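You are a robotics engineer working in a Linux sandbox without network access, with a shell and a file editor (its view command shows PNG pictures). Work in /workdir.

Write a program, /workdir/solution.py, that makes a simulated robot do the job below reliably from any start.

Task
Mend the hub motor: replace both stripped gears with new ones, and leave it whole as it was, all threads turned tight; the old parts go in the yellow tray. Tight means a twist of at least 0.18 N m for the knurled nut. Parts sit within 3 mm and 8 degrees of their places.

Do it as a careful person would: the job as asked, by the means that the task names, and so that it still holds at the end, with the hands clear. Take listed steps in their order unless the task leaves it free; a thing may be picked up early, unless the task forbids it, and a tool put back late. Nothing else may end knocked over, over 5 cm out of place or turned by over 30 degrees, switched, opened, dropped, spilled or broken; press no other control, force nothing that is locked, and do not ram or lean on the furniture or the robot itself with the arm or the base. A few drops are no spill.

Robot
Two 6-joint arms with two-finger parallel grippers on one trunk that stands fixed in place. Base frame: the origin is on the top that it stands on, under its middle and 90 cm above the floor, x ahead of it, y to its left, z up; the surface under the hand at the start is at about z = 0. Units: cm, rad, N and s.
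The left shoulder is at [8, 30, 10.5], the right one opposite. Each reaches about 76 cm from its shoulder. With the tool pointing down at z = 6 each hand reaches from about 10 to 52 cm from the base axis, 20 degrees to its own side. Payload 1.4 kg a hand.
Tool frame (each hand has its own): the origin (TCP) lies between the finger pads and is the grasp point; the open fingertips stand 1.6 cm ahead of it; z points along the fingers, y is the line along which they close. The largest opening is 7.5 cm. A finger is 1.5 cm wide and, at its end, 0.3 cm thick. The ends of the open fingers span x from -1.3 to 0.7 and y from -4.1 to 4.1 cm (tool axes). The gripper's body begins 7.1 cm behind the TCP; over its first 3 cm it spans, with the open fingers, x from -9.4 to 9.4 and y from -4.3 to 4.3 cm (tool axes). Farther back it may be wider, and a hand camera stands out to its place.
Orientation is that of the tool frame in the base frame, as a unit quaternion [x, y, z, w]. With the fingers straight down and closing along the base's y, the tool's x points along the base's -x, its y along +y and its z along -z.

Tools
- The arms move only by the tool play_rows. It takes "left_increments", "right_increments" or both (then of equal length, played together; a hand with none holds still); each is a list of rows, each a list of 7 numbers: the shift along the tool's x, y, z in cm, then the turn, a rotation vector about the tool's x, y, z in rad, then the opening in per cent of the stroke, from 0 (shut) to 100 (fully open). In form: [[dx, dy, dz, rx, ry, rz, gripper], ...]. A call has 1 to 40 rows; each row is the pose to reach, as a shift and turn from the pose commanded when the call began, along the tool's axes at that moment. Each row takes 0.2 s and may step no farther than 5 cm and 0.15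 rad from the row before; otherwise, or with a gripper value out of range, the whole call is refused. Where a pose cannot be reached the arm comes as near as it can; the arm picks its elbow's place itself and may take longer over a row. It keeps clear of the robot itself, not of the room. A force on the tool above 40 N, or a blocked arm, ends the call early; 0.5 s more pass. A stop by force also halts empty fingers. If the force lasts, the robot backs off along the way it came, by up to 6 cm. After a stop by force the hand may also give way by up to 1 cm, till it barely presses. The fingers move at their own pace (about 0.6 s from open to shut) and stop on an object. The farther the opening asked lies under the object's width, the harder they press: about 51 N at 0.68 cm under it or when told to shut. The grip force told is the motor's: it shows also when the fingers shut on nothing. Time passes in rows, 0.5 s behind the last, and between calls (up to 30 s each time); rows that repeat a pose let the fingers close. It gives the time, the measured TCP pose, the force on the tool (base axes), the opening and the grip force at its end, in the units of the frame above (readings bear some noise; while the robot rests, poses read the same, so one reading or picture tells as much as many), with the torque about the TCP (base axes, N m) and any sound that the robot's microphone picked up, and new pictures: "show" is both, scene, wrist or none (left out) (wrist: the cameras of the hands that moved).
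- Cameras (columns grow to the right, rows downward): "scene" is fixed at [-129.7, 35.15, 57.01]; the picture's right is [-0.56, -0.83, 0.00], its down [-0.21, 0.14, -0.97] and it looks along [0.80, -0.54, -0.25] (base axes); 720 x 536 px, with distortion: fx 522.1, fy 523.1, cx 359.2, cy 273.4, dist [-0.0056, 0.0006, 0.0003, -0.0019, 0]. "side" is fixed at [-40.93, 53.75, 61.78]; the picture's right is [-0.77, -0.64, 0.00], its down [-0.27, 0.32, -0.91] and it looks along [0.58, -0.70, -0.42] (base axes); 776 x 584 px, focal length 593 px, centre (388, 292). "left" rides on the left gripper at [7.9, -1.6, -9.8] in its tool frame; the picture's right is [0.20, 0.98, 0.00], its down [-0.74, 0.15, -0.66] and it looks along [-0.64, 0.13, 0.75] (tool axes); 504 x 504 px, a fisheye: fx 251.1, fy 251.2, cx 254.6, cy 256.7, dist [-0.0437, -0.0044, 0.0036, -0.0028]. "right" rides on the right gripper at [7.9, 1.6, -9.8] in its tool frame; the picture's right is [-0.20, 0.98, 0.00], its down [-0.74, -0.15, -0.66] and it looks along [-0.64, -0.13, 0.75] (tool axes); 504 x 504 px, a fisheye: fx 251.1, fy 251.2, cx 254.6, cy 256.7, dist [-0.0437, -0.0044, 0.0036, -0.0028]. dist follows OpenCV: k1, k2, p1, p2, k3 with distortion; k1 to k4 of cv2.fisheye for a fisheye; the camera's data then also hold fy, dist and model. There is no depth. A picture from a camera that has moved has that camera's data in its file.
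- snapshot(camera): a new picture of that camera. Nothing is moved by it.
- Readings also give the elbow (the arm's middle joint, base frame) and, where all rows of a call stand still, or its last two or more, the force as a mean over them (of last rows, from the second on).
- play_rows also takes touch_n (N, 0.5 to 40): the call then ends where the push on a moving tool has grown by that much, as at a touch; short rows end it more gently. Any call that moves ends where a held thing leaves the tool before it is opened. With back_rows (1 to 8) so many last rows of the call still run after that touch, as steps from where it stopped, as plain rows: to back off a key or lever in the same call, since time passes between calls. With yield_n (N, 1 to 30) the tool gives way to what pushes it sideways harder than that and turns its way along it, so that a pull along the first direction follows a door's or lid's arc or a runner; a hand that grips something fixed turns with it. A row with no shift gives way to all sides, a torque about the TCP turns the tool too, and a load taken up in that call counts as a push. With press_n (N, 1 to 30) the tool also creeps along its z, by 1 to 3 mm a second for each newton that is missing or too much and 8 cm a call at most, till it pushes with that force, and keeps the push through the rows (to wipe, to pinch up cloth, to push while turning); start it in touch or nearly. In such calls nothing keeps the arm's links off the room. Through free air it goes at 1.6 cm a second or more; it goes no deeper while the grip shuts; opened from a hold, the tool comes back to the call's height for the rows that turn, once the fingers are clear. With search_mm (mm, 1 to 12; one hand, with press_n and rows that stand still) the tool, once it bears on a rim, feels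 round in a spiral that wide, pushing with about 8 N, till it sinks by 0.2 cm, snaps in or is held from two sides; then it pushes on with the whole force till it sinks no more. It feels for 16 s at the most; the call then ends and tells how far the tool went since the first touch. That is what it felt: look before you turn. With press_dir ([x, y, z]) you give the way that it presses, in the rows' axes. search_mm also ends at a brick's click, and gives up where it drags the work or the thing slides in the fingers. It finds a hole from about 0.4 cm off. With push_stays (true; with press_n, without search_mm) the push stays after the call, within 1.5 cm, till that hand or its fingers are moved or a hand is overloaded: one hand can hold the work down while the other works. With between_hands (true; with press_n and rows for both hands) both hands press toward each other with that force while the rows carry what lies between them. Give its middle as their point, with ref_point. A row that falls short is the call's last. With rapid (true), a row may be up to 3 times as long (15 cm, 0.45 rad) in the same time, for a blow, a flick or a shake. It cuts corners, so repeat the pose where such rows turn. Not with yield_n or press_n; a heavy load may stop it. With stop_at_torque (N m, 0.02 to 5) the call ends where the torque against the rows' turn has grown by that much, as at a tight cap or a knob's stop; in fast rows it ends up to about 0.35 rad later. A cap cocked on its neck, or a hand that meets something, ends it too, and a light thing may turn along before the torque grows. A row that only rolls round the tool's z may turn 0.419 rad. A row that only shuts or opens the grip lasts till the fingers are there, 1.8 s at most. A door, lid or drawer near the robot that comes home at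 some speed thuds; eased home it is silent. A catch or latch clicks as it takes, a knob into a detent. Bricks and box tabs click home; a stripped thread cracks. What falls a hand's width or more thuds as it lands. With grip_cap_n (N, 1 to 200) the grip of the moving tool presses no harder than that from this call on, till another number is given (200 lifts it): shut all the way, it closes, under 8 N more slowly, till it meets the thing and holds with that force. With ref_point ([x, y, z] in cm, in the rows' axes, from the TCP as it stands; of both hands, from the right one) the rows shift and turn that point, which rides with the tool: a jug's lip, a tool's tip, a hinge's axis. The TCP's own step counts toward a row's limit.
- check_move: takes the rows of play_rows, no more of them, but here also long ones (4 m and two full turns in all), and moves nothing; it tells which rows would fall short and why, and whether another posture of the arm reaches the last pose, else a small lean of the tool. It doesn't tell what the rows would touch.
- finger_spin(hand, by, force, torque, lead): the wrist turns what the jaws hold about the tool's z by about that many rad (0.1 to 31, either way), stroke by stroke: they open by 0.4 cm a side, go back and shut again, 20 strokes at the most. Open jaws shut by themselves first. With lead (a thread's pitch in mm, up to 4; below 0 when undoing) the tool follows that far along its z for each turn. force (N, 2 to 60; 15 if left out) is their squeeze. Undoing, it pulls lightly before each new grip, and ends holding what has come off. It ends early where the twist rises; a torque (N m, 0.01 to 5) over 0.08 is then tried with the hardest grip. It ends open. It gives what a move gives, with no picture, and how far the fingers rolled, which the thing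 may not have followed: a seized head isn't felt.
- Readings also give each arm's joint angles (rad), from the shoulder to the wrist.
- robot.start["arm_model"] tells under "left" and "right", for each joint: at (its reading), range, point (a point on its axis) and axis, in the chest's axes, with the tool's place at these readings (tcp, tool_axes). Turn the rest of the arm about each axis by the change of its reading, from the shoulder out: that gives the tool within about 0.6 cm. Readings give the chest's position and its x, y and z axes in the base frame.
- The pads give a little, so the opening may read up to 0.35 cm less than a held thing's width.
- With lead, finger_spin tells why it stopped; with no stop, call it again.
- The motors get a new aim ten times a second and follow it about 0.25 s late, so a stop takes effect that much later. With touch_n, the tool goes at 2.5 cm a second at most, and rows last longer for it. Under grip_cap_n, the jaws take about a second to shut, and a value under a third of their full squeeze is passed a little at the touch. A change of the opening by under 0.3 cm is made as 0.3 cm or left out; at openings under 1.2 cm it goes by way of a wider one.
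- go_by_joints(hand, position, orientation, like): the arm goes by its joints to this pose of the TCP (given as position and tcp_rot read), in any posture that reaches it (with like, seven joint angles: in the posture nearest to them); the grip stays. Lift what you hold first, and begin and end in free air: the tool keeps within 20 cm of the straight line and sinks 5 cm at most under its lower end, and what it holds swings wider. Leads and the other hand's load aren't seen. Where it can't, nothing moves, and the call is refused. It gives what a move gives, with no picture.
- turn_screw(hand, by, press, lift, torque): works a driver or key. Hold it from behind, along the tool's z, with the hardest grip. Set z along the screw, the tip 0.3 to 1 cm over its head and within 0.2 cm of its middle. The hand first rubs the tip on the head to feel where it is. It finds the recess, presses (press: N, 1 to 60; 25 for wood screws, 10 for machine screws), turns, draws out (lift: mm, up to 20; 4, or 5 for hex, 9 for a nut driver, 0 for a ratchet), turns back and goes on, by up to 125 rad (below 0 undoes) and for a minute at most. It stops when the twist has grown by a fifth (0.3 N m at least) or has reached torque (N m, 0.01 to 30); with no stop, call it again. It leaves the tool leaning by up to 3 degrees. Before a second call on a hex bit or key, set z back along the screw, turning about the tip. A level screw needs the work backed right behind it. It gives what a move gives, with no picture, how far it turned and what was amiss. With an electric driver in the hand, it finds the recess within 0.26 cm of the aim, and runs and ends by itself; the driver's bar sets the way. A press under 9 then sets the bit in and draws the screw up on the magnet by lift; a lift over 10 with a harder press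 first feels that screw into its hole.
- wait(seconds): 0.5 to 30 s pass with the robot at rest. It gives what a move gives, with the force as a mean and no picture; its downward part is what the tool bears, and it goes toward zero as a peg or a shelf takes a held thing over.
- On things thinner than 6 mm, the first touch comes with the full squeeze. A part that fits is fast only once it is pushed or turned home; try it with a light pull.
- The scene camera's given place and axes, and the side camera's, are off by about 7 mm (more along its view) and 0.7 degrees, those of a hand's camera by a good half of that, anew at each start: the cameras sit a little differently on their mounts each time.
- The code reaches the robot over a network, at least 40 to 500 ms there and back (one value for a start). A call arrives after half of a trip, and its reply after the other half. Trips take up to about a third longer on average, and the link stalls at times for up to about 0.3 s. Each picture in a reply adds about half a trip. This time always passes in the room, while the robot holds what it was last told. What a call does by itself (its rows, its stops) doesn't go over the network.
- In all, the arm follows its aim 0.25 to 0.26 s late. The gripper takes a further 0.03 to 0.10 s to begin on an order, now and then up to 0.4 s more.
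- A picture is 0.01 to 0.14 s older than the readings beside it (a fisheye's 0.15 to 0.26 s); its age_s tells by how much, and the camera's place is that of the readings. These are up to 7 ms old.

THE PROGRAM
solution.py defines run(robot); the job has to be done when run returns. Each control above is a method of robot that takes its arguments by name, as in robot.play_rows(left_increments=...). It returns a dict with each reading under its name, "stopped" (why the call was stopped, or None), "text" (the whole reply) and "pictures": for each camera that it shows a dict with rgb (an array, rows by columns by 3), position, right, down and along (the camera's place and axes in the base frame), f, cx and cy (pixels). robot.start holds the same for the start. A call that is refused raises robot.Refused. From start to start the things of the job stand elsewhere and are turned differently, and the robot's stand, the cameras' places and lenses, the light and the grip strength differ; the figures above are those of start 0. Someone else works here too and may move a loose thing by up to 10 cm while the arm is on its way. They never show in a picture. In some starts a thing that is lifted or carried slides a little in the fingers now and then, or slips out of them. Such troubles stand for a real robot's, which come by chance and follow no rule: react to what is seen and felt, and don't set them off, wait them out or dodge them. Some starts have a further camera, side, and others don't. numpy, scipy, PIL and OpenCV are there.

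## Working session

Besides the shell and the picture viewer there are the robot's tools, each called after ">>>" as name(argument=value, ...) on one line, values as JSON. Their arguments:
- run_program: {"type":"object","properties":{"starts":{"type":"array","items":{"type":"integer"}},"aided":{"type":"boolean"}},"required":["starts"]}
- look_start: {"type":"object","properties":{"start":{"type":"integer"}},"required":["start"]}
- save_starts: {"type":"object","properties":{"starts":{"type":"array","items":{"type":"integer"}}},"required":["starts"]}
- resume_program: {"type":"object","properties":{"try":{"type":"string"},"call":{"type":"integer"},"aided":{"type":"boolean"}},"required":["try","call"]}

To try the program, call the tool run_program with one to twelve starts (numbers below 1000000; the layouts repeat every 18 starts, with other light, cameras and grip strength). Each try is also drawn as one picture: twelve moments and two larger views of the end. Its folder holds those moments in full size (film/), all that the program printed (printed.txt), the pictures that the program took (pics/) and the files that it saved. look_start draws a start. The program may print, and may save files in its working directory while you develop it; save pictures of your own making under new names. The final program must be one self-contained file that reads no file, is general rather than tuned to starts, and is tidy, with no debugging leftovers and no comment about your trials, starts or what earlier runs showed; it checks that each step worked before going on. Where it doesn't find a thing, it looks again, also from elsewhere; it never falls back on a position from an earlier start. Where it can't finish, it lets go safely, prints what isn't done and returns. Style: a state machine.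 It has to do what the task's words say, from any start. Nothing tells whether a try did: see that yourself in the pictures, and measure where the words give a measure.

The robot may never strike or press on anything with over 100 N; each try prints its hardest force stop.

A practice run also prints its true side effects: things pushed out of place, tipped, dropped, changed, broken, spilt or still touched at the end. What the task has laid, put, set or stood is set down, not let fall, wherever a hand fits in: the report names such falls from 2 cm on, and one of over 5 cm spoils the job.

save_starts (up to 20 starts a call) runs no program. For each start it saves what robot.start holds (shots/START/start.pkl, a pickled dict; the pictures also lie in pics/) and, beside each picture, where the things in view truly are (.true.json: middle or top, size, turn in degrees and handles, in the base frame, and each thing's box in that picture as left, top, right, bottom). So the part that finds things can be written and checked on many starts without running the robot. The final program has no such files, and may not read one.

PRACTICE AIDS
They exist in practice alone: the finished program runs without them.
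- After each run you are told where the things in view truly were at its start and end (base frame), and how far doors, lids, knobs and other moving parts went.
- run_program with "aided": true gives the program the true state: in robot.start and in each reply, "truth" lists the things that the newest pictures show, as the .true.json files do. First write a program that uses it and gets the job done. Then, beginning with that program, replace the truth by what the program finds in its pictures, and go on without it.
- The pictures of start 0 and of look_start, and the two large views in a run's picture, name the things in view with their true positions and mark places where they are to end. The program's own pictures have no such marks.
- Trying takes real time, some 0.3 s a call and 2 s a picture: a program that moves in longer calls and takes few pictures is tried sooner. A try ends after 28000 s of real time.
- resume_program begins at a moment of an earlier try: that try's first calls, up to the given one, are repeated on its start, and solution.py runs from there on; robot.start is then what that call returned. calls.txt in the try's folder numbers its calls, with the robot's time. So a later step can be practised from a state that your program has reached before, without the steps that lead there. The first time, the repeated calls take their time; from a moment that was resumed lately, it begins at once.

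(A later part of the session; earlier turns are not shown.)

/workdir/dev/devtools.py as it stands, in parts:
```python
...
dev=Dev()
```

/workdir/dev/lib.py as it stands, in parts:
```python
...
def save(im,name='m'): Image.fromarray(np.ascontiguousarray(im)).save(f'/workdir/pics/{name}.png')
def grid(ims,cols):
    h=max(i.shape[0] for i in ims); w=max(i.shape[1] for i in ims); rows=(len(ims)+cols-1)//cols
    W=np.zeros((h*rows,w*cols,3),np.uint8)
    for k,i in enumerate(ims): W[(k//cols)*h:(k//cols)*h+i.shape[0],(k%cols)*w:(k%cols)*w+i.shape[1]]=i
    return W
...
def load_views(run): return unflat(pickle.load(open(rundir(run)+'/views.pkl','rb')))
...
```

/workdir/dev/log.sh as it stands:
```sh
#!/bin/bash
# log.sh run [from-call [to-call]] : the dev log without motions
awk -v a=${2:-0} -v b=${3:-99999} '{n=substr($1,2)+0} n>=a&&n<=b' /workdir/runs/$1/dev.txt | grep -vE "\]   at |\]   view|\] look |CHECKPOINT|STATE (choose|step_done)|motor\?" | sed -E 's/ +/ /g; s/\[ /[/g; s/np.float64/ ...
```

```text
truly, at the start (base frame, cm): planet gear middle [29.9, 18.5, 2.2], turned 100.0 degrees; planet gear middle [34.8, 15.4, 2.2], turned -77.0 degrees; motor cover middle [31.8, 6.3, 8.6], turned -90.0 degrees; seal spacer middle [31.8, 6.3, 10.9], turned -90.0 degrees; knurled nut middle [31.8, 6.3, 11.9], turned -90.0 degrees; yellow tray top [36.2, -21.1, 1.6], turned -90.0 degrees; scrap tray middle [36.2, -21.1, 2.7], turned -90.0 degrees; crimp press sliding table middle [54.0, -36.0, 3.8], slid to 12.0 (shut 0.0, open 12.0); wheel hub bearing middle [32.0, -47.0, 4.1], slid to 0.0 (shut 0.0, open 0.7); programmer start button middle [56.0, -18.2, 4.8], slid to -0.0 (shut 0.0, open 0.3); wheel hub middle [32.0, -47.0, 1.9], turned 0.0 degrees; motor shell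 middle [31.8, 6.3, 7.3], turned -90.0 degrees; programmer speed limit dial middle [59.5, -12.2, 6.6], turned to 0.0 degrees (shut 0.0, open 120.0); crimp press ram middle [66.5, -36.0, 16.7], slid to -0.0 (shut 0.0, open 3.6); pack charger mode dial middle [58.8, 25.3, 7.4], turned to 0.0 degrees (shut 0.0, open 120.0); pack charger start button middle [57.7, 18.3, 6.2], slid to -0.0 (shut 0.0, open 0.3)
truly, at the end (base frame, cm): planet gear middle [34.4, 7.8, 6.4], turned 140.0 degrees; planet gear middle [29.2, 7.8, 6.4], turned -91.0 degrees; motor cover middle [31.7, 6.3, 8.6], turned -91.0 degrees; seal spacer middle [31.7, 6.3, 10.9], turned -92.0 degrees; knurled nut middle [31.8, 6.3, 11.9], turned -99.0 degrees; stripped gear middle [36.3, -19.9, 2.6], turned 8.0 degrees; stripped gear middle [35.2, -25.1, 2.6], turned -75.0 degrees; yellow tray top [36.2, -21.1, 1.6], turned -90.0 degrees; wheel hub bearing middle [32.0, -47.0, 4.1], slid to 0.0 (shut 0.0, open 0.7); wheel hub middle [32.0, -47.0, 1.9], turned 0.0 degrees; scrap tray middle [36.2, -21.1, 2.7], turned -90.0 degrees; wheel hub bearing middle [26.0, -56.0, 4.1], slid to 0.0 (shut 0.0, open 0.7); crimp press sliding table middle [54.0, -36.0, 3.8], slid to 12.0 (shut 0.0, open 12.0); motor shell middle [31.8, 6.3, 7.3], turned -91.0 degrees; wheel hub middle [26.0, -56.0, 1.9], turned 0.0 degrees; pack charger mode dial middle [58.8, 25.3, 7.4], turned to 0.0 degrees (shut 0.0, open 120.0)
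truly, parts that move: crimp press sliding table slides from 0 (shut) to 120 (open) mm: 120 at the start, 120 to 120 on the way, 120 at the end; wheel hub bearing slides from 0 (shut) to 7 (open) mm: 0 at the start, 0 to 0 on the way, 0 at the end; programmer start button slides from 0 (shut) to 3 (open) mm: -0 at the start, -0 to -0 on the way, -0 at the end; programmer speed limit dial turns from 0 (shut) to 120 (open) degrees: 0 at the start, 0 to 0 on the way, 0 at the end; crimp press ram slides from 0 (shut) to 36 (open) mm: -0 at the start, -0 to -0 on the way, -0 at the end; pack charger mode dial turns from 0 (shut) to 120 (open) degrees: 0 at the start, 0 to 0 on the way, 0 at the end; pack charger start button slides from 0 (shut) to 3 (open) mm: -0 at the start, -0 to -0 on the way, -0 at the end; load tester load button slides from 0 (shut) to 3 (open) mm: -0 at the start, -0 to -0 on the way, -0 at the end
Setback: the retainer is not where it was
Setback: the retainer was not found
Setback: the retainer was not found
Setback: the retainer was not found
Setback: the motor's inside was not made out
Setback: the stripped gear is not where it was
The motor is mended.

start 17: the program ran to its end; ended at 937 s after 471 calls; force stops 0; side effects: none; picture: runs/027_start17/film.png
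truly, at the start (base frame, cm): planet gear middle [23.7, 22.9, 2.2], turned 32.0 degrees; planet gear middle [33.8, 19.5, 2.2], turned 122.0 degrees; motor cover middle [31.8, 6.3, 8.6], turned -90.0 degrees; seal spacer middle [31.8, 6.3, 10.9], turned -90.0 degrees; knurled nut middle [31.8, 6.3, 11.9], turned -90.0 degrees; yellow tray top [36.2, -21.1, 1.6], turned -90.0 degrees; scrap tray middle [36.2, -21.1, 2.7], turned -90.0 degrees; crimp press sliding table middle [54.0, -36.0, 3.8], slid to 12.0 (shut 0.0, open 12.0); wheel hub bearing middle [32.0, -47.0, 4.1], slid to 0.0 (shut 0.0, open 0.7); wheel hub middle [32.0, -47.0, 1.9], turned 0.0 degrees; motor shell middle [31.8, 6.3, 7.3], turned -90.0 degrees; programmer speed limit dial middle [59.5, -12.2, 6.6], turned to 0.0 degrees (shut 0.0, open 120.0); crimp press ram middle [66.5, -36.0, 16.7], slid to -0.0 (shut 0.0, open 3.6); pack charger mode dial middle [58.8, 25.3, 7.4], turned to 0.0 degrees (shut 0.0, open 120.0); wheel hub bearing middle [26.0, -56.0, 4.1], slid to 0.0 (shut 0.0, open 0.7); motor leaflet middle [48.2, 3.0, 14.9], turned -90.0 degrees
truly, at the end (base frame, cm): motor cover middle [31.7, 6.4, 8.6], turned -91.0 degrees; seal spacer middle [31.8, 6.3, 10.9], turned -92.0 degrees; knurled nut middle [31.8, 6.3, 11.9], turned -93.0 degrees; stripped gear middle [37.3, -19.3, 2.6], turned 25.0 degrees; stripped gear middle [36.0, -24.8, 2.6], turned -72.0 degrees; yellow tray top [36.2, -21.1, 1.6], turned -90.0 degrees; wheel hub bearing middle [32.0, -47.0, 4.1], slid to 0.0 (shut 0.0, open 0.7); wheel hub middle [32.0, -47.0, 1.9], turned 0.0 degrees; scrap tray middle [36.2, -21.1, 2.7], turned -90.0 degrees; wheel hub bearing middle [26.0, -56.0, 4.1], slid to 0.0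 (shut 0.0, open 0.7); crimp press sliding table middle [54.0, -36.0, 3.8], slid to 12.0 (shut 0.0, open 12.0); wheel hub middle [26.0, -56.0, 1.9], turned 0.0 degrees; motor shell middle [31.8, 6.3, 7.3], turned -91.0 degrees; motor leaflet middle [48.2, 3.0, 14.9], turned -90.0 degrees; crimp press ram middle [66.5, -36.0, 16.7], slid to -0.0 (shut 0.0, open 3.6); bearing press sliding table middle [53.4, -60.0, 3.4], slid to 12.0 (shut 0.0, open 12.0)
truly, parts that move: crimp press sliding table slides from 0 (shut) to 120 (open) mm: 120 at the start, 120 to 120 on the way, 120 at the end; wheel hub bearing slides from 0 (shut) to 7 (open) mm: 0 at the start, 0 to 0 on the way, 0 at the end; programmer speed limit dial turns from 0 (shut) to 120 (open) degrees: 0 at the start, 0 to 0 on the way, 0 at the end; crimp press ram slides from 0 (shut) to 36 (open) mm: -0 at the start, -0 to -0 on the way, -0 at the end; pack charger mode dial turns from 0 (shut) to 120 (open) degrees: 0 at the start, 0 to 0 on the way, 0 at the end; bearing press sliding table slides from 0 (shut) to 120 (open) mm: 120 at the start, 120 to 120 on the way, 120 at the end; service bench left top drawer slides from 0 (shut) to 368 (open) mm: 0 at the start, 0 to 0 on the way, 0 at the end; load tester load button slides from 0 (shut) to 3 (open) mm: -0 at the start, -0 to -0 on the way, -0 at the end
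The motor is mended.
```

```bash
cd /workdir/dev; for d in /workdir/runs/027_*; do echo $(basename $d) $(stat -c %y $d/solution.py | cut -c12-19) $(stat -c %y $d/printed.txt | cut -c12-19); grep -E "SETBACK|CRASH" $d/dev.txt | cut -c1-150; done; ./log.sh 027_start9 190 | head -50
```

```text
027_start1 18:08:02 18:59:11
[251 494s] SETBACK the new gear is not where it was
027_start10 18:08:08 19:04:19
027_start12 18:08:08 18:59:14
[302 566s] SETBACK the cover is not where it was
027_start13 18:07:26 19:01:21
027_start15 18:08:08 19:03:44
[348 702s] SETBACK the spacer does not go down
027_start16 18:06:47 19:34:41
[159 307s] SETBACK the retainer is not where it was
[189 441s] SETBACK the retainer was not found
[219 607s] SETBACK the retainer was not found
[249 772s] SETBACK the retainer was not found
[282 899s] SETBACK the motor's inside was not made out
[290 919s] SETBACK the stripped gear is not where it was
027_start17 18:07:28 19:04:04
027_start2 18:06:50 19:07:29
[215 424s] SETBACK the yellow tray is not where it was
[320 612s] SETBACK the arm stopped short (stopped in row 11 (left hand): the held thing left the tool; the commanded pose is now the measured one)
[340 647s] SETBACK the arm stopped short (stopped in row 6 (left hand): the held thing left the tool; the commanded pose is now the measured one)
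027_start4 18:06:49 19:12:05
027_start5 18:06:51 19:14:00
027_start7 18:07:26 19:07:55
[350 717s] SETBACK the nut is not where it was
027_start9 18:07:22 18:35:03
[216 500s] SETBACK the yellow tray is not where it was
[216 500s] SETBACK a pose is out of reach
[216 500s] SETBACK a pose is out of reach
[216 500s] SETBACK a pose is out of reach
[216 500s] SETBACK a pose is out of reach
[216 500s] SETBACK a pose is out of reach
[216 500s] SETBACK a pose is out of reach
[192 433s] hold stripped gear [0.61 0.44 -0.1 0.06 -0.39 -0.37] 0.707 pad [0.03 0.01 1.55]
[192 433s] STATE scrap stripped gear scrap
[192 433s] tray stance [35.71 -19.87 3.88] 35.0 1.2
[192 433s] travel 0 30 0.168 [(0.32104281614493213), (4.184971732921716)]
[195 449s] hold stripped gear [-0.24 -0.2 -0.13 0.44 -0.79 0.44] 0.634 pad [0.03 0.02 1.54]
[195 449s] confirm yellow tray [4.12 1.27 0. ] 90.128 0.651 0.624
[195 449s] tray stance [36.1 -19.74 3.87] 35.0 1.2
[199 458s] set down [36.71 -20.96 2.19] 36.328 -0.451
[203 464s] patch [11.0]
[203 464s] STATE approach stripped gear scrap
[203 464s] grasp stripped gear 0.536 lean 0.0 rolls 13.7 None
[203 464s] travel 0 30 0.262 [(3.826730479122766), (2.261552053229491)]
[206 475s] motor motor [0.26 -0.12 -0. ] -89.845 0.548
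[206 475s] confirm stripped gear [0. 0. 0.] 154.441 1.0 0.333
[206 475s] STATE take stripped gear scrap
[208 478s] motor motor [-0.09 -0.02 -0. ] -90.099 0.613
[208 478s] confirm stripped gear [0. 0. 0.] 154.186 1.0 0.183
[214 491s] hold stripped gear [-0.24 0.36 -0.05 0.46 -0.59 -0.76] 0.667 pad [-0.04 0.01 1.62]
[214 491s] STATE scrap stripped gear scrap
[214 491s] tray stance [36.05 -24.44 3.92] 40.0 0.93
[214 491s] travel 21 0 0.117 [(1.9307853721434665), (4.448780317488212)]
[216 500s] hold stripped gear [0.33 0.38 0.02 -0.5 0.67 -2.2 ] 0.658 pad [-0.05 0.04 1.62]
[216 500s] confirm yellow tray [-0.34 0.85 0. ] 89.925 0.419 0.476
[216 500s] SETBACK the yellow tray is not where it was
[216 500s] STATE recover stripped gear scrap
[216 500s] SETBACK a pose is out of reach
[216 500s] STATE recover stripped gear scrap
[216 500s] SETBACK a pose is out of reach
[216 500s] STATE recover stripped gear scrap
[216 500s] SETBACK a pose is out of reach
[216 500s] STATE recover stripped gear scrap
[216 500s] SETBACK a pose is out of reach
[216 500s] STATE recover stripped gear scrap
[216 500s] SETBACK a pose is out of reach
[216 500s] STATE recover stripped gear scrap
[216 500s] SETBACK a pose is out of reach
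[216 500s] STATE give_up stripped gear scrap
[216 500s] travel 18 30 0.8 [(4.462903241548794), (2.7999999999999945)]
[219 517s] hold stripped gear [-0.23 -0.31 -0.04 0.29 -0.51 2.35] 0.641 pad [-0.05 0.01 1.62]
[224 525s] set down [20.23 50.83 -0.35] 0.488 -0.451
[228 531s] confirm stripped gear [0.07 0.15 0. ] -116.214 0.677 0.116
[228 531s] travel 0 0 2.293 [(3.63882528195063), (7.595531773892559)]
```

```bash
cd /workdir/dev && grep -n -B14 -A26 "held thing left" /workdir/runs/027_start2/dev.txt | grep -vE "\]   view|\] look |CHECKPOINT|STATE (choose|step_done)|^--" | sed -E 's/ +/ /g; s/\[ /[/g; s/np.float64//g; s/^[0-9]+[-:]//' | cut -c1-200
```

```text
[311 593s] travel 0 5 0.357 [(1.6197575462625087), (3.453531717629113)]
[312 600s] at [21.55 49.86 9.29] lag [1.01 0.24 -0.11] [-0.2 0.1 -0.2] F [0.9 0.9 0.5] Tz 0.03 w 4.88 0.1 
[313 600s] confirm cover [0.05 0.02 0. ] 96.719 0.702 0.234
[313 600s] STATE take cover mount
[314 602s] at [21.39 49.96 7.32] lag [-0.01 0.87 3.11] [0.2 0. -0. ] F [-0.1 -0.2 0.2] Tz -0.01 w 4.88 0.1 
[315 602s] confirm cover [0.11 -0.3 0. ] 96.719 0.643 0.235
[316 604s] at [21.36 49.95 6.33] lag [-0.08 1.62 2.31] [0.3 -0.1 0. ] F [-1.1 1.3 0.4] Tz -0.02 w 4.88 0.0 
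[317 605s] at [21.35 49.92 5.88] lag [-0.61 2.48 3.17] [0.3 -0.1 0.1] F [-0.2 0.9 0.8] Tz 0.02 w 4.88 0.0 
[318 606s] at [21.37 49.81 4.72] lag [-0.03 1.41 2.32] [0.2 -0.1 -0. ] F [0. 0.3 0.7] Tz -0.04 w 4.88 0.0 
[319 609s] at [21.36 49.85 4.71] lag [-0.14 1.9 2.22] [0.3 0. -0.1] F [0.2 1.6 1.3] Tz 0.0 w 3.72 36.7 
[320 612s] at [21.37 49.78 9.26] lag [-0.45 1.19 -0.19] [0.1 0.3 0.1] F [0.5 0.9 0.5] Tz -0.02 w 0.0 3.5 stopped in row 11 (left hand): the held thing left the tool; the commanded pose is now the meas
[320 612s] SETBACK the arm stopped short (stopped in row 11 (left hand): the held thing left the tool; the commanded pose is now the measured one)
[320 612s] STATE recover cover mount
[322 615s] at [21.38 49.78 9.26] lag [0.04 0.02 -0. ] [-0. -0. 0.1] F [0.2 0.4 0.2] Tz 0.0 w 4.84 0.0 
[323 616s] at [21.09 49.41 11.98] lag [-0.37 -0.41 -2.57] [-0.3 0.2 0.1] F [-0.7 0. -1.4] Tz 0.0 w 4.84 0.0 
[323 616s] STATE search cover mount
[323 616s] travel 0 0 5.513 [(7.26043706302486), (9.1)]
[324 619s] at [26.35 44.32 16.62] lag [-1.36 -0.04 -0.78] [0.2 -0.1 0.3] F [-2.5 -1.1 -1.7] Tz -0.02 w 7.5 0.0 
[325 619s] travel 0 0 7.1 [(9.12279712206185), (9.100000000000001)]
[326 620s] at [21.52 49.61 16.71] lag [0.67 -0.31 0.25] [0.2 -0.2 -0.3] F [3.2 2.4 3.5] Tz -0.02 w 7.5 0.1 
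[327 620s] travel 0 0 7.037 [(9.026263054793219), (9.100000000000001)]
[328 622s] at [14.87 53.27 16.66] lag [0.48 -1.14 -0.2 ] [-0.3 -0.1 -0.4] F [-0.7 -1.8 -0.3] Tz -0.03 w 7.5 0.1 
[329 622s] spot cover [23.03 50.42 2.5 ] [22.3 50.31 0.83] 0.793 0.614 0.227
[329 622s] spot cover [-7.72 54.92 2.5 ] None None 0 None
[329 622s] spot cover [23.53 37.17 3.7 ] [23.76 37.43 2.27] 5.332 0.262 0.442
[329 622s] spot cover [46.53 42.92 2.5 ] None None 0 None
[329 622s] STATE approach cover mount
[329 622s] grasp cover 2.603 lean 8.0 rolls -43.947 51.624
[333 634s] confirm cover [0.66 -0.6 -0. ] -0.187 0.566 0.191
[334 636s] at [22.39 50.24 6.49] lag [-0.14 0.74 2.54] [0.5 -0. -0.2] F [-0.1 0.5 1.5] Tz -0.03 w 4.8 0.1 
[335 637s] at [22.36 50.19 5.87] lag [-0.05 0.21 1.81] [0.4 0.1 -0.1] F [1.7 2.1 1. ] Tz -0.01 w 4.8 0.2 
[336 638s] at [22.39 50.22 4.93] lag [-0.15 0.42 1.77] [0.4 0. -0.2] F [2.5 3. 2. ] Tz 0.02 w 4.8 0.0 
[337 640s] at [22.44 50.21 4.9 ] lag [0.4 0.24 1.48] [0.4 -0.2 -0.1] F [-0.1 -1.3 0. ] Tz -0.05 w 3.72 36.8 
[338 643s] at [22.18 50.04 8.76] lag [-0.9 -2.14 -6.83] [-0.9 0.9 -0.2] F [0.7 -0.2 -3.4] Tz 0.02 w 3.72 37.1 
[339 643s] hold cover [-0.9 -0.55 0.28 0.09 -0.15 -0. ] 0.82 pad [0.03 -0. 3.18]
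[339 643s] STATE mount cover mount
[339 643s] travel 21 0 0.2 [(3.4346267284367586), (1.0999999997010392)]
[340 647s] at [22.62 50.73 17.64] lag [-87.36 451.67 -11.23] [0.1 -0.4 0.3] F [-0.1 0.1 0.7] Tz 0.0 w 0.0 42.0 stopped in row 6 (left hand): the held thing left the tool; the commanded pose is now the
[340 647s] SETBACK the arm stopped short (stopped in row 6 (left hand): the held thing left the tool; the commanded pose is now the measured one)
[340 647s] STATE recover cover mount
[342 649s] at [22.62 50.73 17.64] lag [-0.06 0.04 -0. ] [0. 0. -0.1] F [0.4 0.3 -0.8] Tz 0.0 w 4.86 0.1 
[343 650s] at [22.35 50.52 20.54] lag [0.4 -0.28 -0.79] [0.1 -0. -0.1] F [0.3 -2.2 -1.7] Tz 0.03 w 4.86 0.0 
[343 650s] STATE search cover mount
[343 650s] travel 0 0 5.969 [(9.44915734266382), (9.100000000000001)]
[344 653s] at [26.57 44.05 16.9 ] lag [-0.54 -0.63 2.17] [0. -0.3 0.1] F [0.5 0.6 1. ] Tz 0.01 w 7.46 0.1 
[345 653s] travel 0 0 7.022 [(9.002370881046398), (9.100000000000001)]
[346 655s] at [21.75 49.31 16.71] lag [0.49 -1.32 0.27] [-0.1 -0. -0.5] F [-0.7 -1.4 -1.3] Tz -0.01 w 7.46 0.1 
[347 655s] travel 0 0 7.055 [(9.050075293513219), (9.099999999999998)]
[348 657s] at [15.27 53.2 16.71] lag [0.48 -0.39 0.28] [-0. -0.1 -0.3] F [0.9 0.7 0.5] Tz 0.03 w 7.46 0.1 
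[349 657s] spot cover [23.28 50.92 2.5 ] [22.6 50.64 0.91] 0.495 0.63 0.23
[349 657s] spot cover [-7.22 55.17 2.5 ] None None 0 None
[349 657s] spot cover [23.53 37.42 3.7 ] [23.83 36.66 2.35] 30.769 0.27 0.447
[349 657s] spot cover [46.53 41.17 2.5 ] [45.23 41.26 2.17] 9.187 0.333 0.449
[349 657s] STATE approach cover mount
[349 657s] grasp cover 2.604 lean 8.0 rolls -43.902 51.624
```

```bash
cd /workdir/dev && for k in 1 2 4 5 7 10 12 13 15 16 17; do echo "start $k: $(grep -E ' nut [0-9]' /workdir/runs/027_start$k/dev.txt | awk '{printf "%.2f ",$4}')"; ./log.sh 027_start$k | grep -E "turn home|review nut"; done
```

```text
start 1: 11.45 11.56 11.63 11.79 11.87 11.96 12.07 12.15 12.27 12.37 12.48 0.00 12.51 12.38 12.27 12.17 12.09 11.96 11.85 11.76 11.69 11.59 11.51 
[465 880s] turn home [0.04 0.01 0.05] [0.23 0.45] 51.9
[469 886s] review nut [0.2 0.61 0.7 ] 0.756
start 2: 11.42 11.55 11.59 11.74 11.78 11.93 12.01 12.08 12.22 12.25 12.38 0.00 12.37 12.29 12.19 12.10 11.98 11.91 11.79 11.64 11.56 11.44 11.37 
[504 940s] turn home [0.02 -0.05 0. ] [0.03 0. 0.05 0.06 0.04 0.01 0.06 0.07 0.06 0.05 0.05 0.01 0.04] 55.3
[515 957s] turn home [0. 0.01 0.03] [0.16 0.45] 55.2
[519 962s] review nut [0.16 0.09 0.77] 0.702
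start 4: 11.52 11.56 11.65 11.71 11.81 12.01 12.04 12.18 12.25 12.34 12.45 0.00 12.34 12.26 12.17 12.06 11.96 11.84 11.72 11.63 11.58 11.51 11.38 
[458 958s] turn home [0.07 0.05 0.03] [-0.04 -0.02 -0.02 -0.03 -0.01 0. 0. 0. -0.05 -0.02 0.01 -0.02 -0.06] 58.7
[469 977s] turn home [0.02 0.06 0.04] [0.17 0.42] 58.9
[473 983s] review nut [0.01 -0.3 1.15] 0.809
start 5: 11.36 11.49 11.60 11.69 11.74 11.88 12.03 12.11 12.18 12.32 12.38 12.50 0.00 12.37 12.27 12.13 12.06 11.95 11.84 11.78 11.66 11.54 11.47 11.37 
[467 978s] turn home [0.05 0.03 0.06] [-0.02 -0.03 0.01 0.02 0.02 0. 0.01 0. 0.03 0.01 0.02 0.02 -0.03] 54.2
[478 998s] turn home [0.05 0.06 0.03] [0.19 0.52] 53.9
[482 1004s] review nut [0.08 -0.29 0.65] 0.696
start 7: 11.39 11.48 11.60 11.70 11.78 11.93 11.99 12.14 12.20 12.28 12.41 0.00 0.00 12.31 12.23 12.13 12.04 11.94 11.84 11.77 11.64 11.49 11.41 11.30 
[455 915s] turn home [0.04 0.02 0.05] [0.08 0.02 -0.02 0.01 0.04 -0.02 0.01 0.01 0.04 0.03 0.02 0.01 -0.02] 50.8
[477 953s] turn home [0.04 0.02 0.02] [0.02 0.05 -0.01 0.02 -0.03 -0.04 -0.02 0.02 0. 0. 0. 0. 0. ] 51.2
[488 972s] turn home [0.01 0.08 0.04] [0.04 0.4 ] 50.9
[492 978s] review nut [0.07 -0.27 1. ] 0.711
start 10: 11.41 11.55 11.63 11.75 11.85 11.95 12.06 12.17 12.23 12.38 12.45 0.00 12.40 12.27 12.19 12.09 12.00 11.88 11.78 11.70 11.60 11.48 11.44 
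[452 936s] turn home [0.07 0.02 -0.02] [-0.01 -0.03 -0.06 -0.02 0. 0.02 -0.05 -0.02 0.01 -0.02 -0.01 -0.03 0.27] 56.0
[462 954s] turn home [0. 0.05 0.02] [0.5] 56.1
[466 960s] review nut [0.04 -0.18 1.13] 0.833
start 12: 11.46 11.57 11.61 11.71 11.83 11.94 11.99 12.15 12.23 12.29 12.43 0.00 12.32 12.27 12.15 12.06 11.98 11.84 11.74 11.65 11.53 11.42 11.36 
[464 844s] turn home [0.05 0.05 0.01] [0.04 0.03 -0.06 0.03 0. 0.04 0.01 0.03 -0.01 -0.02 0.08 0.01 0.07] 52.9
[476 863s] turn home [0. 0.04 -0.01] [0.1 0.22 0.45] 52.8
[480 867s] review nut [-0.07 -0.28 0.97] 0.761
start 13: 11.43 11.53 11.65 11.73 11.83 11.89 12.03 12.13 12.21 12.32 12.41 0.00 12.38 12.24 12.18 12.11 11.95 11.88 11.79 11.66 11.56 11.48 11.39 
[462 905s] turn home [-0.07 0.08 0.02] [0.01 -0.05 -0.03 0.02 -0.03 -0.01 -0.02 -0.03 0.02 -0.02 -0.03 -0.04 -0.01] 57.7
[472 921s] turn home [0.04 0.03 -0.02] [0.28] 58.0
[476 928s] review nut [-0.06 -0.09 1.36] 0.833
start 15: 11.40 11.55 11.61 11.71 11.81 11.93 12.02 12.12 12.20 12.28 12.45 0.00 12.31 12.25 12.11 12.02 11.93 11.82 11.71 11.65 11.53 11.49 11.37 
[468 929s] turn home [0.03 0.06 0.03] [-0.03 0.01 -0.02 0.02 -0.03 0.02 0.01 0. 0.02 -0.03 -0.02 -0.01 -0.02] 54.2
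[478 946s] turn home [0.04 0.01 0.05] [0.28] 54.1
[482 952s] review nut [-0.06 -0.3 0.97] 0.711
start 16: 11.39 11.46 11.55 11.66 11.74 11.83 11.95 12.07 12.14 12.26 12.33 0.00 12.32 12.26 12.19 12.03 11.99 11.84 11.78 11.66 11.55 11.47 11.38 
[586 1509s] turn home [0. 0.06 0. ] [0.04 0. 0.02 -0.02 0.02 0.01 0.01 0. 0. 0. -0.02 0.01 -0.03] 59.3
[597 1526s] turn home [0.02 0.04 0.06] [0.19 0.34] 59.8
[601 1532s] review nut [0.28 0.17 0.23] 0.596
start 17: 11.46 11.58 11.65 11.70 11.84 11.88 12.03 12.14 12.22 12.40 12.42 0.00 12.31 12.22 12.14 12.02 11.96 11.81 11.74 11.60 11.52 11.45 11.34 
[456 909s] turn home [0.05 0.03 0. ] [0. 0. 0.06 -0.02 0. 0.03 -0.01 0.01 0.01 -0.01 0.03 -0.02 0.19] 49.9
[466 926s] turn home [-0.01 0.01 0.08] [0.31] 49.6
[470 932s] review nut [-0.22 -0.28 1.25] 0.773
```

```bash
cd /workdir/dev && ./log.sh 027_start16 145 300 | grep -v travel | head -90
```

```text
[146 279s] hold cover [0.27 0.01 0.29 0.14 0.4 -0. ] 0.822 pad [-0.08 0.08 3.16]
[146 279s] STATE park cover park
[148 287s] hold cover [-0.23 0.12 0.28 -0.17 -0.13 0. ] 0.812 pad [-0.09 0.09 3.19]
[152 293s] set down [28.2 45.74 0.27] 0.508 0.136
[155 296s] confirm cover [0.81 0.13 -0. ] 80.435 0.615 0.116
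[155 296s] STATE approach retainer park
[155 296s] grasp retainer 0.893 lean 4.0 rolls 5.332 None
[157 304s] motor motor [-0.5 -0.27 -0. ] -0.0 0.465
[157 304s] confirm retainer [0.58 0.35 -0. ] -36.951 0.559 0.232
[157 304s] STATE take retainer park
[159 307s] motor motor [0.14 0.24 -0. ] -0.0 0.435
[159 307s] confirm retainer [-0.54 0.21 0. ] -36.184 0.416 0.355
[159 307s] SETBACK the retainer is not where it was
[159 307s] STATE recover retainer park
[161 310s] STATE search retainer park
[167 323s] spot retainer [32.48 5.64 7.39] [32.25 5.65 7.52] 0.505 0.553 0.504
[167 323s] spot retainer [35.48 -22.61 0.79] None None 0 None
[167 323s] spot retainer [57.23 49.39 1.99] None None 0 None
[167 323s] spot retainer [37.23 1.39 0.79] None None 0 None
[173 362s] spot retainer [32.48 5.64 7.39] [32.26 5.66 7.43] 1.437 0.533 0.559
[173 362s] spot retainer [36.73 -23.86 1.99] [36.48 -23.39 1.58] 40.132 0.179 0.162
[173 362s] spot retainer [39.73 4.89 0.79] None None 0 None
[181 402s] spot retainer [37.23 -22.36 0.79] None None 0 None
[181 402s] spot retainer [31.23 6.39 8.39] [31.79 5.97 7.32] 28.276 0.28 0.342
[181 402s] spot retainer [56.73 56.14 0.79] [56.28 56.24 1.07] 40.182 0.387 0.922
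[181 402s] spot retainer [37.73 1.39 1.99] None None 0 None
[189 441s] spot retainer [57.98 52.14 0.79] [55.99 51.53 2.06] 42.415 0.476 1.091
[189 441s] spot retainer [55.48 59.39 1.99] [54.83 60.09 2.32] 33.727 0.261 0.866
[189 441s] SETBACK the retainer was not found
[189 441s] STATE recover retainer park
[191 474s] STATE search retainer park
[197 488s] spot retainer [32.23 5.64 7.39] [32.24 5.64 7.5 ] 0.392 0.519 0.442
[197 488s] spot retainer [35.48 -22.61 0.79] None None 0 None
[197 488s] spot retainer [57.23 49.14 1.99] None None 0 None
[197 488s] spot retainer [37.23 1.39 0.79] None None 0 None
[203 528s] spot retainer [32.48 5.64 7.39] [32.27 5.65 7.43] 1.274 0.541 0.559
[203 528s] spot retainer [36.73 -24.11 1.99] [36.83 -23.42 1.67] 47.401 0.339 0.185
[203 528s] spot retainer [38.98 5.14 0.79] None None 0 None
[203 528s] spot retainer [41.73 -19.61 1.99] [41.17 -19.06 2.36] 36.838 0.382 0.737
[211 568s] spot retainer [37.23 -22.36 0.79] None None 0 None
[211 568s] spot retainer [31.23 6.39 8.39] [31.8 5.91 7.3 ] 28.358 0.307 0.343
[211 568s] spot retainer [56.73 56.14 0.79] [56.49 56.6 0.72] 31.359 0.261 0.835
[211 568s] spot retainer [37.98 1.39 1.99] None None 0 None
[219 607s] spot retainer [57.98 52.14 0.79] [56.01 51.48 1.96] 43.123 0.439 1.045
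[219 607s] spot retainer [56.98 59.39 0.79] [55.14 58.9 1.98] 37.273 0.32 0.803
[219 607s] SETBACK the retainer was not found
[219 607s] STATE recover retainer park
[221 640s] STATE search retainer park
[227 654s] spot retainer [32.48 5.64 7.39] [32.24 5.64 7.53] 0.56 0.556 0.47
[227 654s] spot retainer [35.73 -22.61 0.79] None None 0 None
[227 654s] spot retainer [37.23 1.39 0.79] None None 0 None
[227 654s] spot retainer [57.73 48.64 1.99] None None 0 None
[233 693s] spot retainer [32.48 5.64 7.39] [32.27 5.65 7.42] 1.531 0.508 0.581
[233 693s] spot retainer [36.73 -24.36 1.99] [36.28 -23.94 2.8 ] 24.192 0.244 0.536
[233 693s] spot retainer [36.48 -19.61 1.99] None None 0 None
[233 693s] spot retainer [38.73 5.14 0.79] None None 0 None
[241 733s] spot retainer [37.23 -22.11 0.79] None None 0 None
[241 733s] spot retainer [31.48 6.39 8.39] [32.05 5.83 7.27] 10.056 0.283 0.857
[241 733s] spot retainer [56.73 56.14 0.79] [56.95 56.08 0.84] 27.54 0.273 1.031
[241 733s] spot retainer [37.98 1.39 1.99] None None 0 None
[249 772s] spot retainer [57.98 51.89 0.79] [56.81 51.52 1.78] 36.736 0.298 1.403
[249 772s] spot retainer [56.98 59.39 0.79] [55.47 58.79 1.74] 29.551 0.288 0.76
[249 772s] SETBACK the retainer was not found
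[249 772s] STATE recover retainer park
[251 805s] STATE search retainer park
[257 819s] spot retainer [32.48 5.64 7.39] [32.24 5.65 7.51] 0.081 0.589 0.44
[257 819s] spot retainer [35.73 -22.61 0.79] None None 0 None
[257 819s] spot retainer [37.23 1.39 0.79] None None 0 None
[257 819s] spot retainer [57.48 48.89 1.99] None None 0 None
[257 819s] STATE approach retainer park
[257 819s] grasp retainer 0.842 lean 4.0 rolls -7.847 None
[259 853s] motor motor [0.64 0.33 0. ] -0.0 0.45
[259 853s] confirm retainer [-0.08 0.06 0. ] 31.177 0.595 0.157
[259 853s] STATE take retainer park
[261 857s] motor motor [0.06 -0.18 -0. ] -0.0 0.512
[261 857s] confirm retainer [-0.24 0.28 0. ] 30.979 0.491 0.513
[267 868s] hold retainer [-0.03 -0.31 0.1 0.16 0.88 0.52] 0.536 pad [0.01 -0.04 1.07]
[267 868s] STATE park retainer park
[269 875s] hold retainer [-0.37 0.16 0.57 -0.54 -0.81 -0.38] 0.613 pad [-0. -0.01 1.12]
[274 882s] set down [16.22 54.32 0.19] 0.414 0.136
[278 887s] confirm retainer [0.32 0.29 0. ] 148.859 0.626 0.411
[278 887s] STATE inspect inspect
[282 899s] inspect [32.18 5.66 0.14] 30.167 0.437 [((33.0), (0.5)), ((147.2), (0.52)), ((-90.0), (0.58))] -90.034 [1.26 0.12 0.36 2.97 0.43 3.16] [1, 2]
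[282 899s] SETBACK the motor's inside was not made out
[282 899s] STATE recover inspect
[284 903s] STATE inspect inspect
[288 909s] inspect [32.17 5.69 0.14] 30.209 0.459 [((33.1), (0.5)), ((147.3), (0.51)), ((-89.8), (0.56))] -89.84 [1.26 0.13 0.4 3.06 0.41 3.12] [1, 2]
[288 909s] STATE approach stripped gear scrap
[288 909s] grasp stripped gear 0.724 lean 0.0 rolls 64.149 None
[290 919s] motor motor [-0.99 0.75 -0. ] -90.152 0.423
```

```bash
cd /workdir/dev && cat > stats.py <<'E'
import sys,glob,re,collections,numpy as np
T=collections.defaultdict(lambda:collections.defaultdict(list)); ks=[]
for d in sorted((d for a in sys.argv[1:] for d in glob.glob(f'/workdir/runs/{a}*')),key=lambda d:int(d.split('start')[1])):
    k=d.split('start')[1]; ks.append(k)
    for l in open(d+'/dev.txt'):
        l=re.sub(r'^\[\d+ \d+s\] ','',l); nums=re.sub(r'\[[^\]]*\]','',l); w=nums.split()
        if not w: continue
        name=' '.join(x for x in w if re.match('[a-z]',x) and x!='pad'); v=[x for x in w if re.match(r'-?\d|inf',x)]
        try:
            if w[0]=='confirm' and 'stripped' not in l: T[name][k].append(float(v[1])); T['~colour '+w[1]][k].append(-float(v[2]))
            elif w[0] in('motor','seat'): T[name][k].append(float(v[1]))
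            elif w[0] in('hold','review'): T[name][k].append(float(v[0]))
            elif w[0]=='nut' and w[1]!='lean': T['nut'][k].append(float(v[1]))
            elif w[0]=='inspect': T['inspect'][k].append(float(v[1]))
            elif w[0]=='look': T['look/100'][k].append(float(v[0])/100)
        except Exception as e: pass
print(' '*22,' '.join(f'{k:>5}' for k in ks))
for n in sorted(T): print(f'{n:22}',' '.join(f'{min(T[n][k])*100:2.0f}/{np.median(T[n][k])*100:2.0f}' if T[n][k] and n[0]!='~' else f'{-min(T[n][k]):5.2f}' if T[n][k] else '     ' for k in ks))
E
python stats.py 026 027; cat > t.py <<'E'
from lib import *
V=load_views('027_start16'); ims=[]
for c in (157,159,261,280,290):
    v=next(v for v in V if v.call==c); print(c,v.number)
    ims.append(cv2.resize(cv2.getRectSubPix(v.rgb,(200,200),(254,185))[::-1,::-1],None,fx=2,fy=2,interpolation=cv2.INTER_CUBIC))
V=load_views('027_start9'); v=next(v for v in V if v.call==216); ims.append(cv2.resize(v.rgb[::-1,::-1],(400,400)))
save(grid(ims,3))
E
python t.py
```

```text
                           0     1     2     4     5     7     9    10    12    13    15    16    17
confirm cover          70/77 74/78 57/70 74/80 60/70 68/71 73/76 76/81  0/77 70/76 66/70 58/62 62/72
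confirm new gear       61/76  0/80 68/74 77/81 70/73 80/83       75/83 70/81 81/85 75/83 68/76 64/77
confirm nut            68/72 81/83 66/70 76/79 72/74  0/73 70/70 74/76 74/76 72/76 70/79 63/63 66/72
confirm retainer       53/70 55/66 56/67 53/71 50/64 53/67 47/65 50/66 47/63 52/72 46/65 42/56 51/64
confirm spacer         62/70 56/70 55/57 57/64 49/56 54/64 63/67 54/67 60/72 59/66 58/61 46/52 54/64
confirm yellow tray    50/61 74/77 36/65 60/60 47/66 54/64 42/54 69/72 46/48 47/50 74/75 65/66 53/61
hold cover             74/83 79/82 65/78 83/89 80/82 78/85 80/84 84/88 76/85 84/88 76/83 75/79 79/86
hold new gear          54/70 58/71 55/74 60/68 58/68 61/71        0/72 60/68  0/74 63/71 54/71 58/68
hold nut               60/63 69/76 58/62 63/75 40/60 60/66 61/62 66/72 58/64 66/73 39/56 51/58 52/64
hold retainer          57/60 50/65 52/61 50/64 49/59 60/62 62/65 55/66 59/64 61/70 56/61 54/63 55/62
hold spacer            54/64 62/69 62/64 62/81 45/56  0/57 62/66 57/69 62/66 62/77 61/66 42/57 56/60
hold stripped gear     58/66 54/66 58/65 58/64 57/64 62/64 63/66 54/65 59/68 65/71 57/71 56/65 50/64
inspect                56/56 53/53 56/56 54/54 46/46 55/55 48/48 56/56 61/61 52/52 55/55 44/45 54/54
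look/100                7/46  0/22  0/34  0/28  7/38  0/40  0/45  0/27  0/36  0/29  0/39  0/56  0/35
motor cover            72/77 70/77 70/77 75/82 71/78 73/81 73/76 73/82 78/82 69/81 66/77 70/76 74/80
motor motor            52/61 39/66 50/64 53/68 42/58 42/63 45/55 52/69 50/67 55/68 46/62 39/50 50/61
nut                    56/69 55/74 54/68 52/75 44/62 50/68 61/70 51/77 52/69 59/76 53/71 46/61 48/67
review cover           86/86 86/86 85/85 92/92 85/85 86/86       94/94 82/82 92/92 86/86 89/89 81/81
review nut             66/66 76/76 70/70 81/81 70/70 71/71       83/83 76/76 83/83 71/71 60/60 77/77
seat cover             80/80 79/79 84/84 87/87 82/82 81/81       86/86 82/82 85/85 78/78 67/67 81/81
seat new gear          60/62 66/73 68/70 68/69 67/68 60/65       71/71 69/73 68/68 65/71 56/58 66/70
seat retainer          59/59 68/68 64/64 65/65 54/54 68/68       67/67 60/60 63/63 62/62 54/54 55/55
seat spacer            65/65 64/64 77/77 76/76 62/62 62/62       64/64 64/64 65/65 59/59 64/64 72/72
~colour cover           0.38  0.33  0.24  0.15  0.48  0.25  0.17  0.23  0.27  0.23  0.28  0.17  0.11
~colour new             0.49  0.51  0.20  0.34  0.22  0.19        0.38  0.32  0.15  0.20  0.16  0.33
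~colour nut             1.42  0.95  0.87  0.92  1.02  1.80  1.04  1.17  1.30  1.06  0.98  0.80  1.06
~colour retainer        0.85  0.91  0.82  0.80  0.63  0.67  0.88  0.80  0.86  0.68  0.61  0.89  0.62
~colour spacer          0.86  0.95  0.97  0.74  0.96  0.93  1.03  0.87  1.03  0.90  1.07  0.74  1.03
~colour yellow          0.98  0.70  0.75  0.69  0.82  0.56  0.62  0.70  0.64  0.47  1.09  0.84  0.93
157 38
159 39
261 86
280 90
290 94
```

View /workdir/pics/m.png

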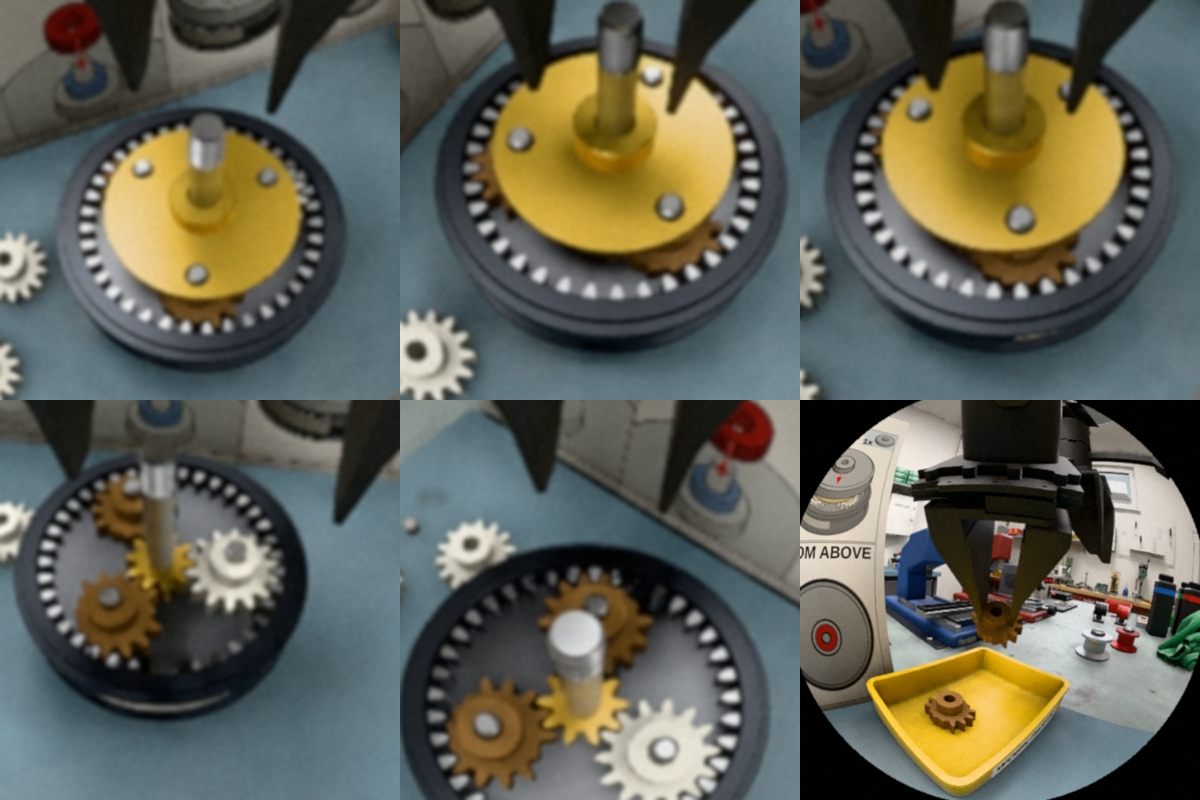

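```bash
cd /workdir/dev && cat > holds.py <<'E'
import sys,glob,re,numpy as np
for d in sorted((d for a in sys.argv[1:] for d in glob.glob(f'/workdir/runs/{a}*')),key=lambda d:int(d.split('start')[1])):
    out=[]
    for l in open(d+'/dev.txt'):
        m=re.match(r'\[(\d+) \d+s\] hold ([a-z ]+) \[([^\]]*)\] ([\d.]+) pad \[([^\]]*)\]',l)
        if m:
            x=np.array(m[3].split(),float)
            if np.abs(x[:3]).max()>1.3 or np.abs(x[3:]).max()>4 or float(m[4])<.3: out.append(f'   {m[1]} {m[2]} {x.round(1).tolist()} {m[4]} pad {m[5]}')
        if 'wiggle' in l: out.append('   '+l.strip())
    print(d.split('/')[-1]); print('\n'.join(out)) if out else None
E
python holds.py 027; ./log.sh 027_start15 335 375 | grep -v travel; grep -E "^\[34[2-9] " /workdir/runs/027_start15/dev.txt | grep " at " | cut -c1-140
```

```text
027_start1
   [383 722s] wiggle at 0.262
027_start2
027_start4
   [347 732s] wiggle at 2.481
027_start5
   324 cover [0.6, -0.3, 2.2, 0.3, -0.7, -0.0] 0.824 pad  0.07 -0.05  3.31
027_start7
   [261 542s] wiggle at 0.684
   344 spacer [-0.0, 0.3, -0.1, -0.3, 0.2, 0.0] 0.0 pad -0.03  0.01  0.59
027_start9
027_start10
   240 new gear [-0.4, -0.2, -0.1, -0.2, -0.4, 0.4] 0.0 pad 0.04 0.03 1.46
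027_start12
   350 spacer [1.4, 0.0, 0.4, -0.4, -0.1, 0.0] 0.641 pad  0.1  -0.06  0.71
027_start13
   247 new gear [-0.1, -0.0, -0.0, -0.0, 1.0, -0.3] 0.0 pad 0.   0.03 1.58
   [271 546s] wiggle at 0.696
027_start15
   [346 694s] wiggle at 2.45
   [357 713s] wiggle at 2.438
027_start16
   322 stripped gear [0.8, -2.0, 0.3, -0.0, -0.1, 5.3] 0.689 pad 0.07 0.06 1.71
   [503 1345s] wiggle at 0.326
027_start17
[338 678s] hold spacer [-0.6 0.35 -0.17 -0.24 0.3 0. ] 0.649 pad [-0.03 0.15 0.6 ]
[338 678s] STATE mount spacer mount
[340 686s] hold spacer [0.01 -0.1 0.05 -0.4 -3.07 -0. ] 0.703 pad [-0. 0.12 0.61]
[342 687s] hold spacer [-0.11 -0. 0.11 0.04 0.18 0. ] 0.622 pad [-0.01 0.13 0.62]
[342 687s] motor cover [-0.73 0.01 -0. ] 0.016 0.871
[345 692s] entry miss [-0.58 0.69 2.99] turn [0.55 0.43 0.1 ]
[346 694s] wiggle at 2.45
[348 702s] SETBACK the spacer does not go down
[348 702s] STATE recover spacer mount
[349 703s] STATE mount spacer mount
[351 704s] hold spacer [-0.07 0.01 -0.02 -0.34 -1.28 -0. ] 0.703 pad [-0. 0.13 0.62]
[353 706s] hold spacer [-0.22 0.21 0.14 -0.45 -0.56 -0. ] 0.757 pad [-0.02 0.14 0.64]
[353 706s] motor cover [0.07 -0.03 -0. ] 0.016 0.782
[356 711s] entry miss [-0.68 0.68 0.33] turn [1.86 1.45 -0.03]
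[357 713s] wiggle at 2.438
[362 725s] hold spacer [0.06 -0.03 -0.11 -0.51 2.59 -0. ] 0.609 pad [-0.02 0.16 0.62]
[362 725s] down 0.002
[365 730s] STATE check_seat spacer mount
[366 730s] motor cover [0.31 -0.15 -0. ] 0.016 0.765
[366 730s] seat spacer [0.02 0.07 1.28] 0.0 0.59
[366 730s] STATE approach nut mount
[366 730s] grasp nut 2.764 lean 0.0 rolls 0.882 66.131
[368 738s] confirm nut [-0.3 0.06 -0. ] 152.359 0.698 0.895
[368 738s] STATE take nut mount
[370 740s] confirm nut [0.23 0. -0. ] -12.641 0.811 0.965
[343 689s]   at [31.61  5.64 14.46] lag [ 3.65 -1.99 -3.5 ] [-0.5 -0.3 -0. ] F [-1.3  3.4 -2.2] Tz -0.06 w 2.31 13.4  
[344 690s]   at [31.56  5.56 14.46] lag [ 4.63 -1.7  -2.98] [-0.6 -0.4  0.1] F [ 0.8 -2.8  0.9] Tz -0.03 w 2.31 12.7  
[345 692s]   at [31.45  5.66 14.41] lag [ 3.56 -1.5  -0.01] [-0.5 -0.4 -0.3] F [-0.1  1.9 -1.3] Tz 0.02 w 2.31 13.6  
[346 694s]   at [31.22  5.85 13.86] lag [0.26 0.99 6.5 ] [-0.4 -0.3 -0. ] F [ 2.3 -3.3  4.6] Tz -0.01 w 2.31 13.4  
[346 694s] wiggle at 2.45
[347 700s]   at [31.02  5.66 13.86] lag [-0.28  0.26  4.03] [-0.2 -0.6 -0.3] F [ 3.6 -3.6  3.8] Tz -0.05 w 2.31 13.1  
[348 702s]   at [31.15  5.73 13.85] lag [-0.26 -0.22  6.36] [-0.3 -0.7 -0.4] F [ 1.  -2.5  5. ] Tz -0.02 w 2.31 13.5  
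[349 703s]   at [31.45  5.36 14.8 ] lag [ 3.33 -3.64 -2.3 ] [-0.7 -0.6 -0. ] F [-1.5  0.6 -1.9] Tz 0.01 w 2.31 12.6  
```

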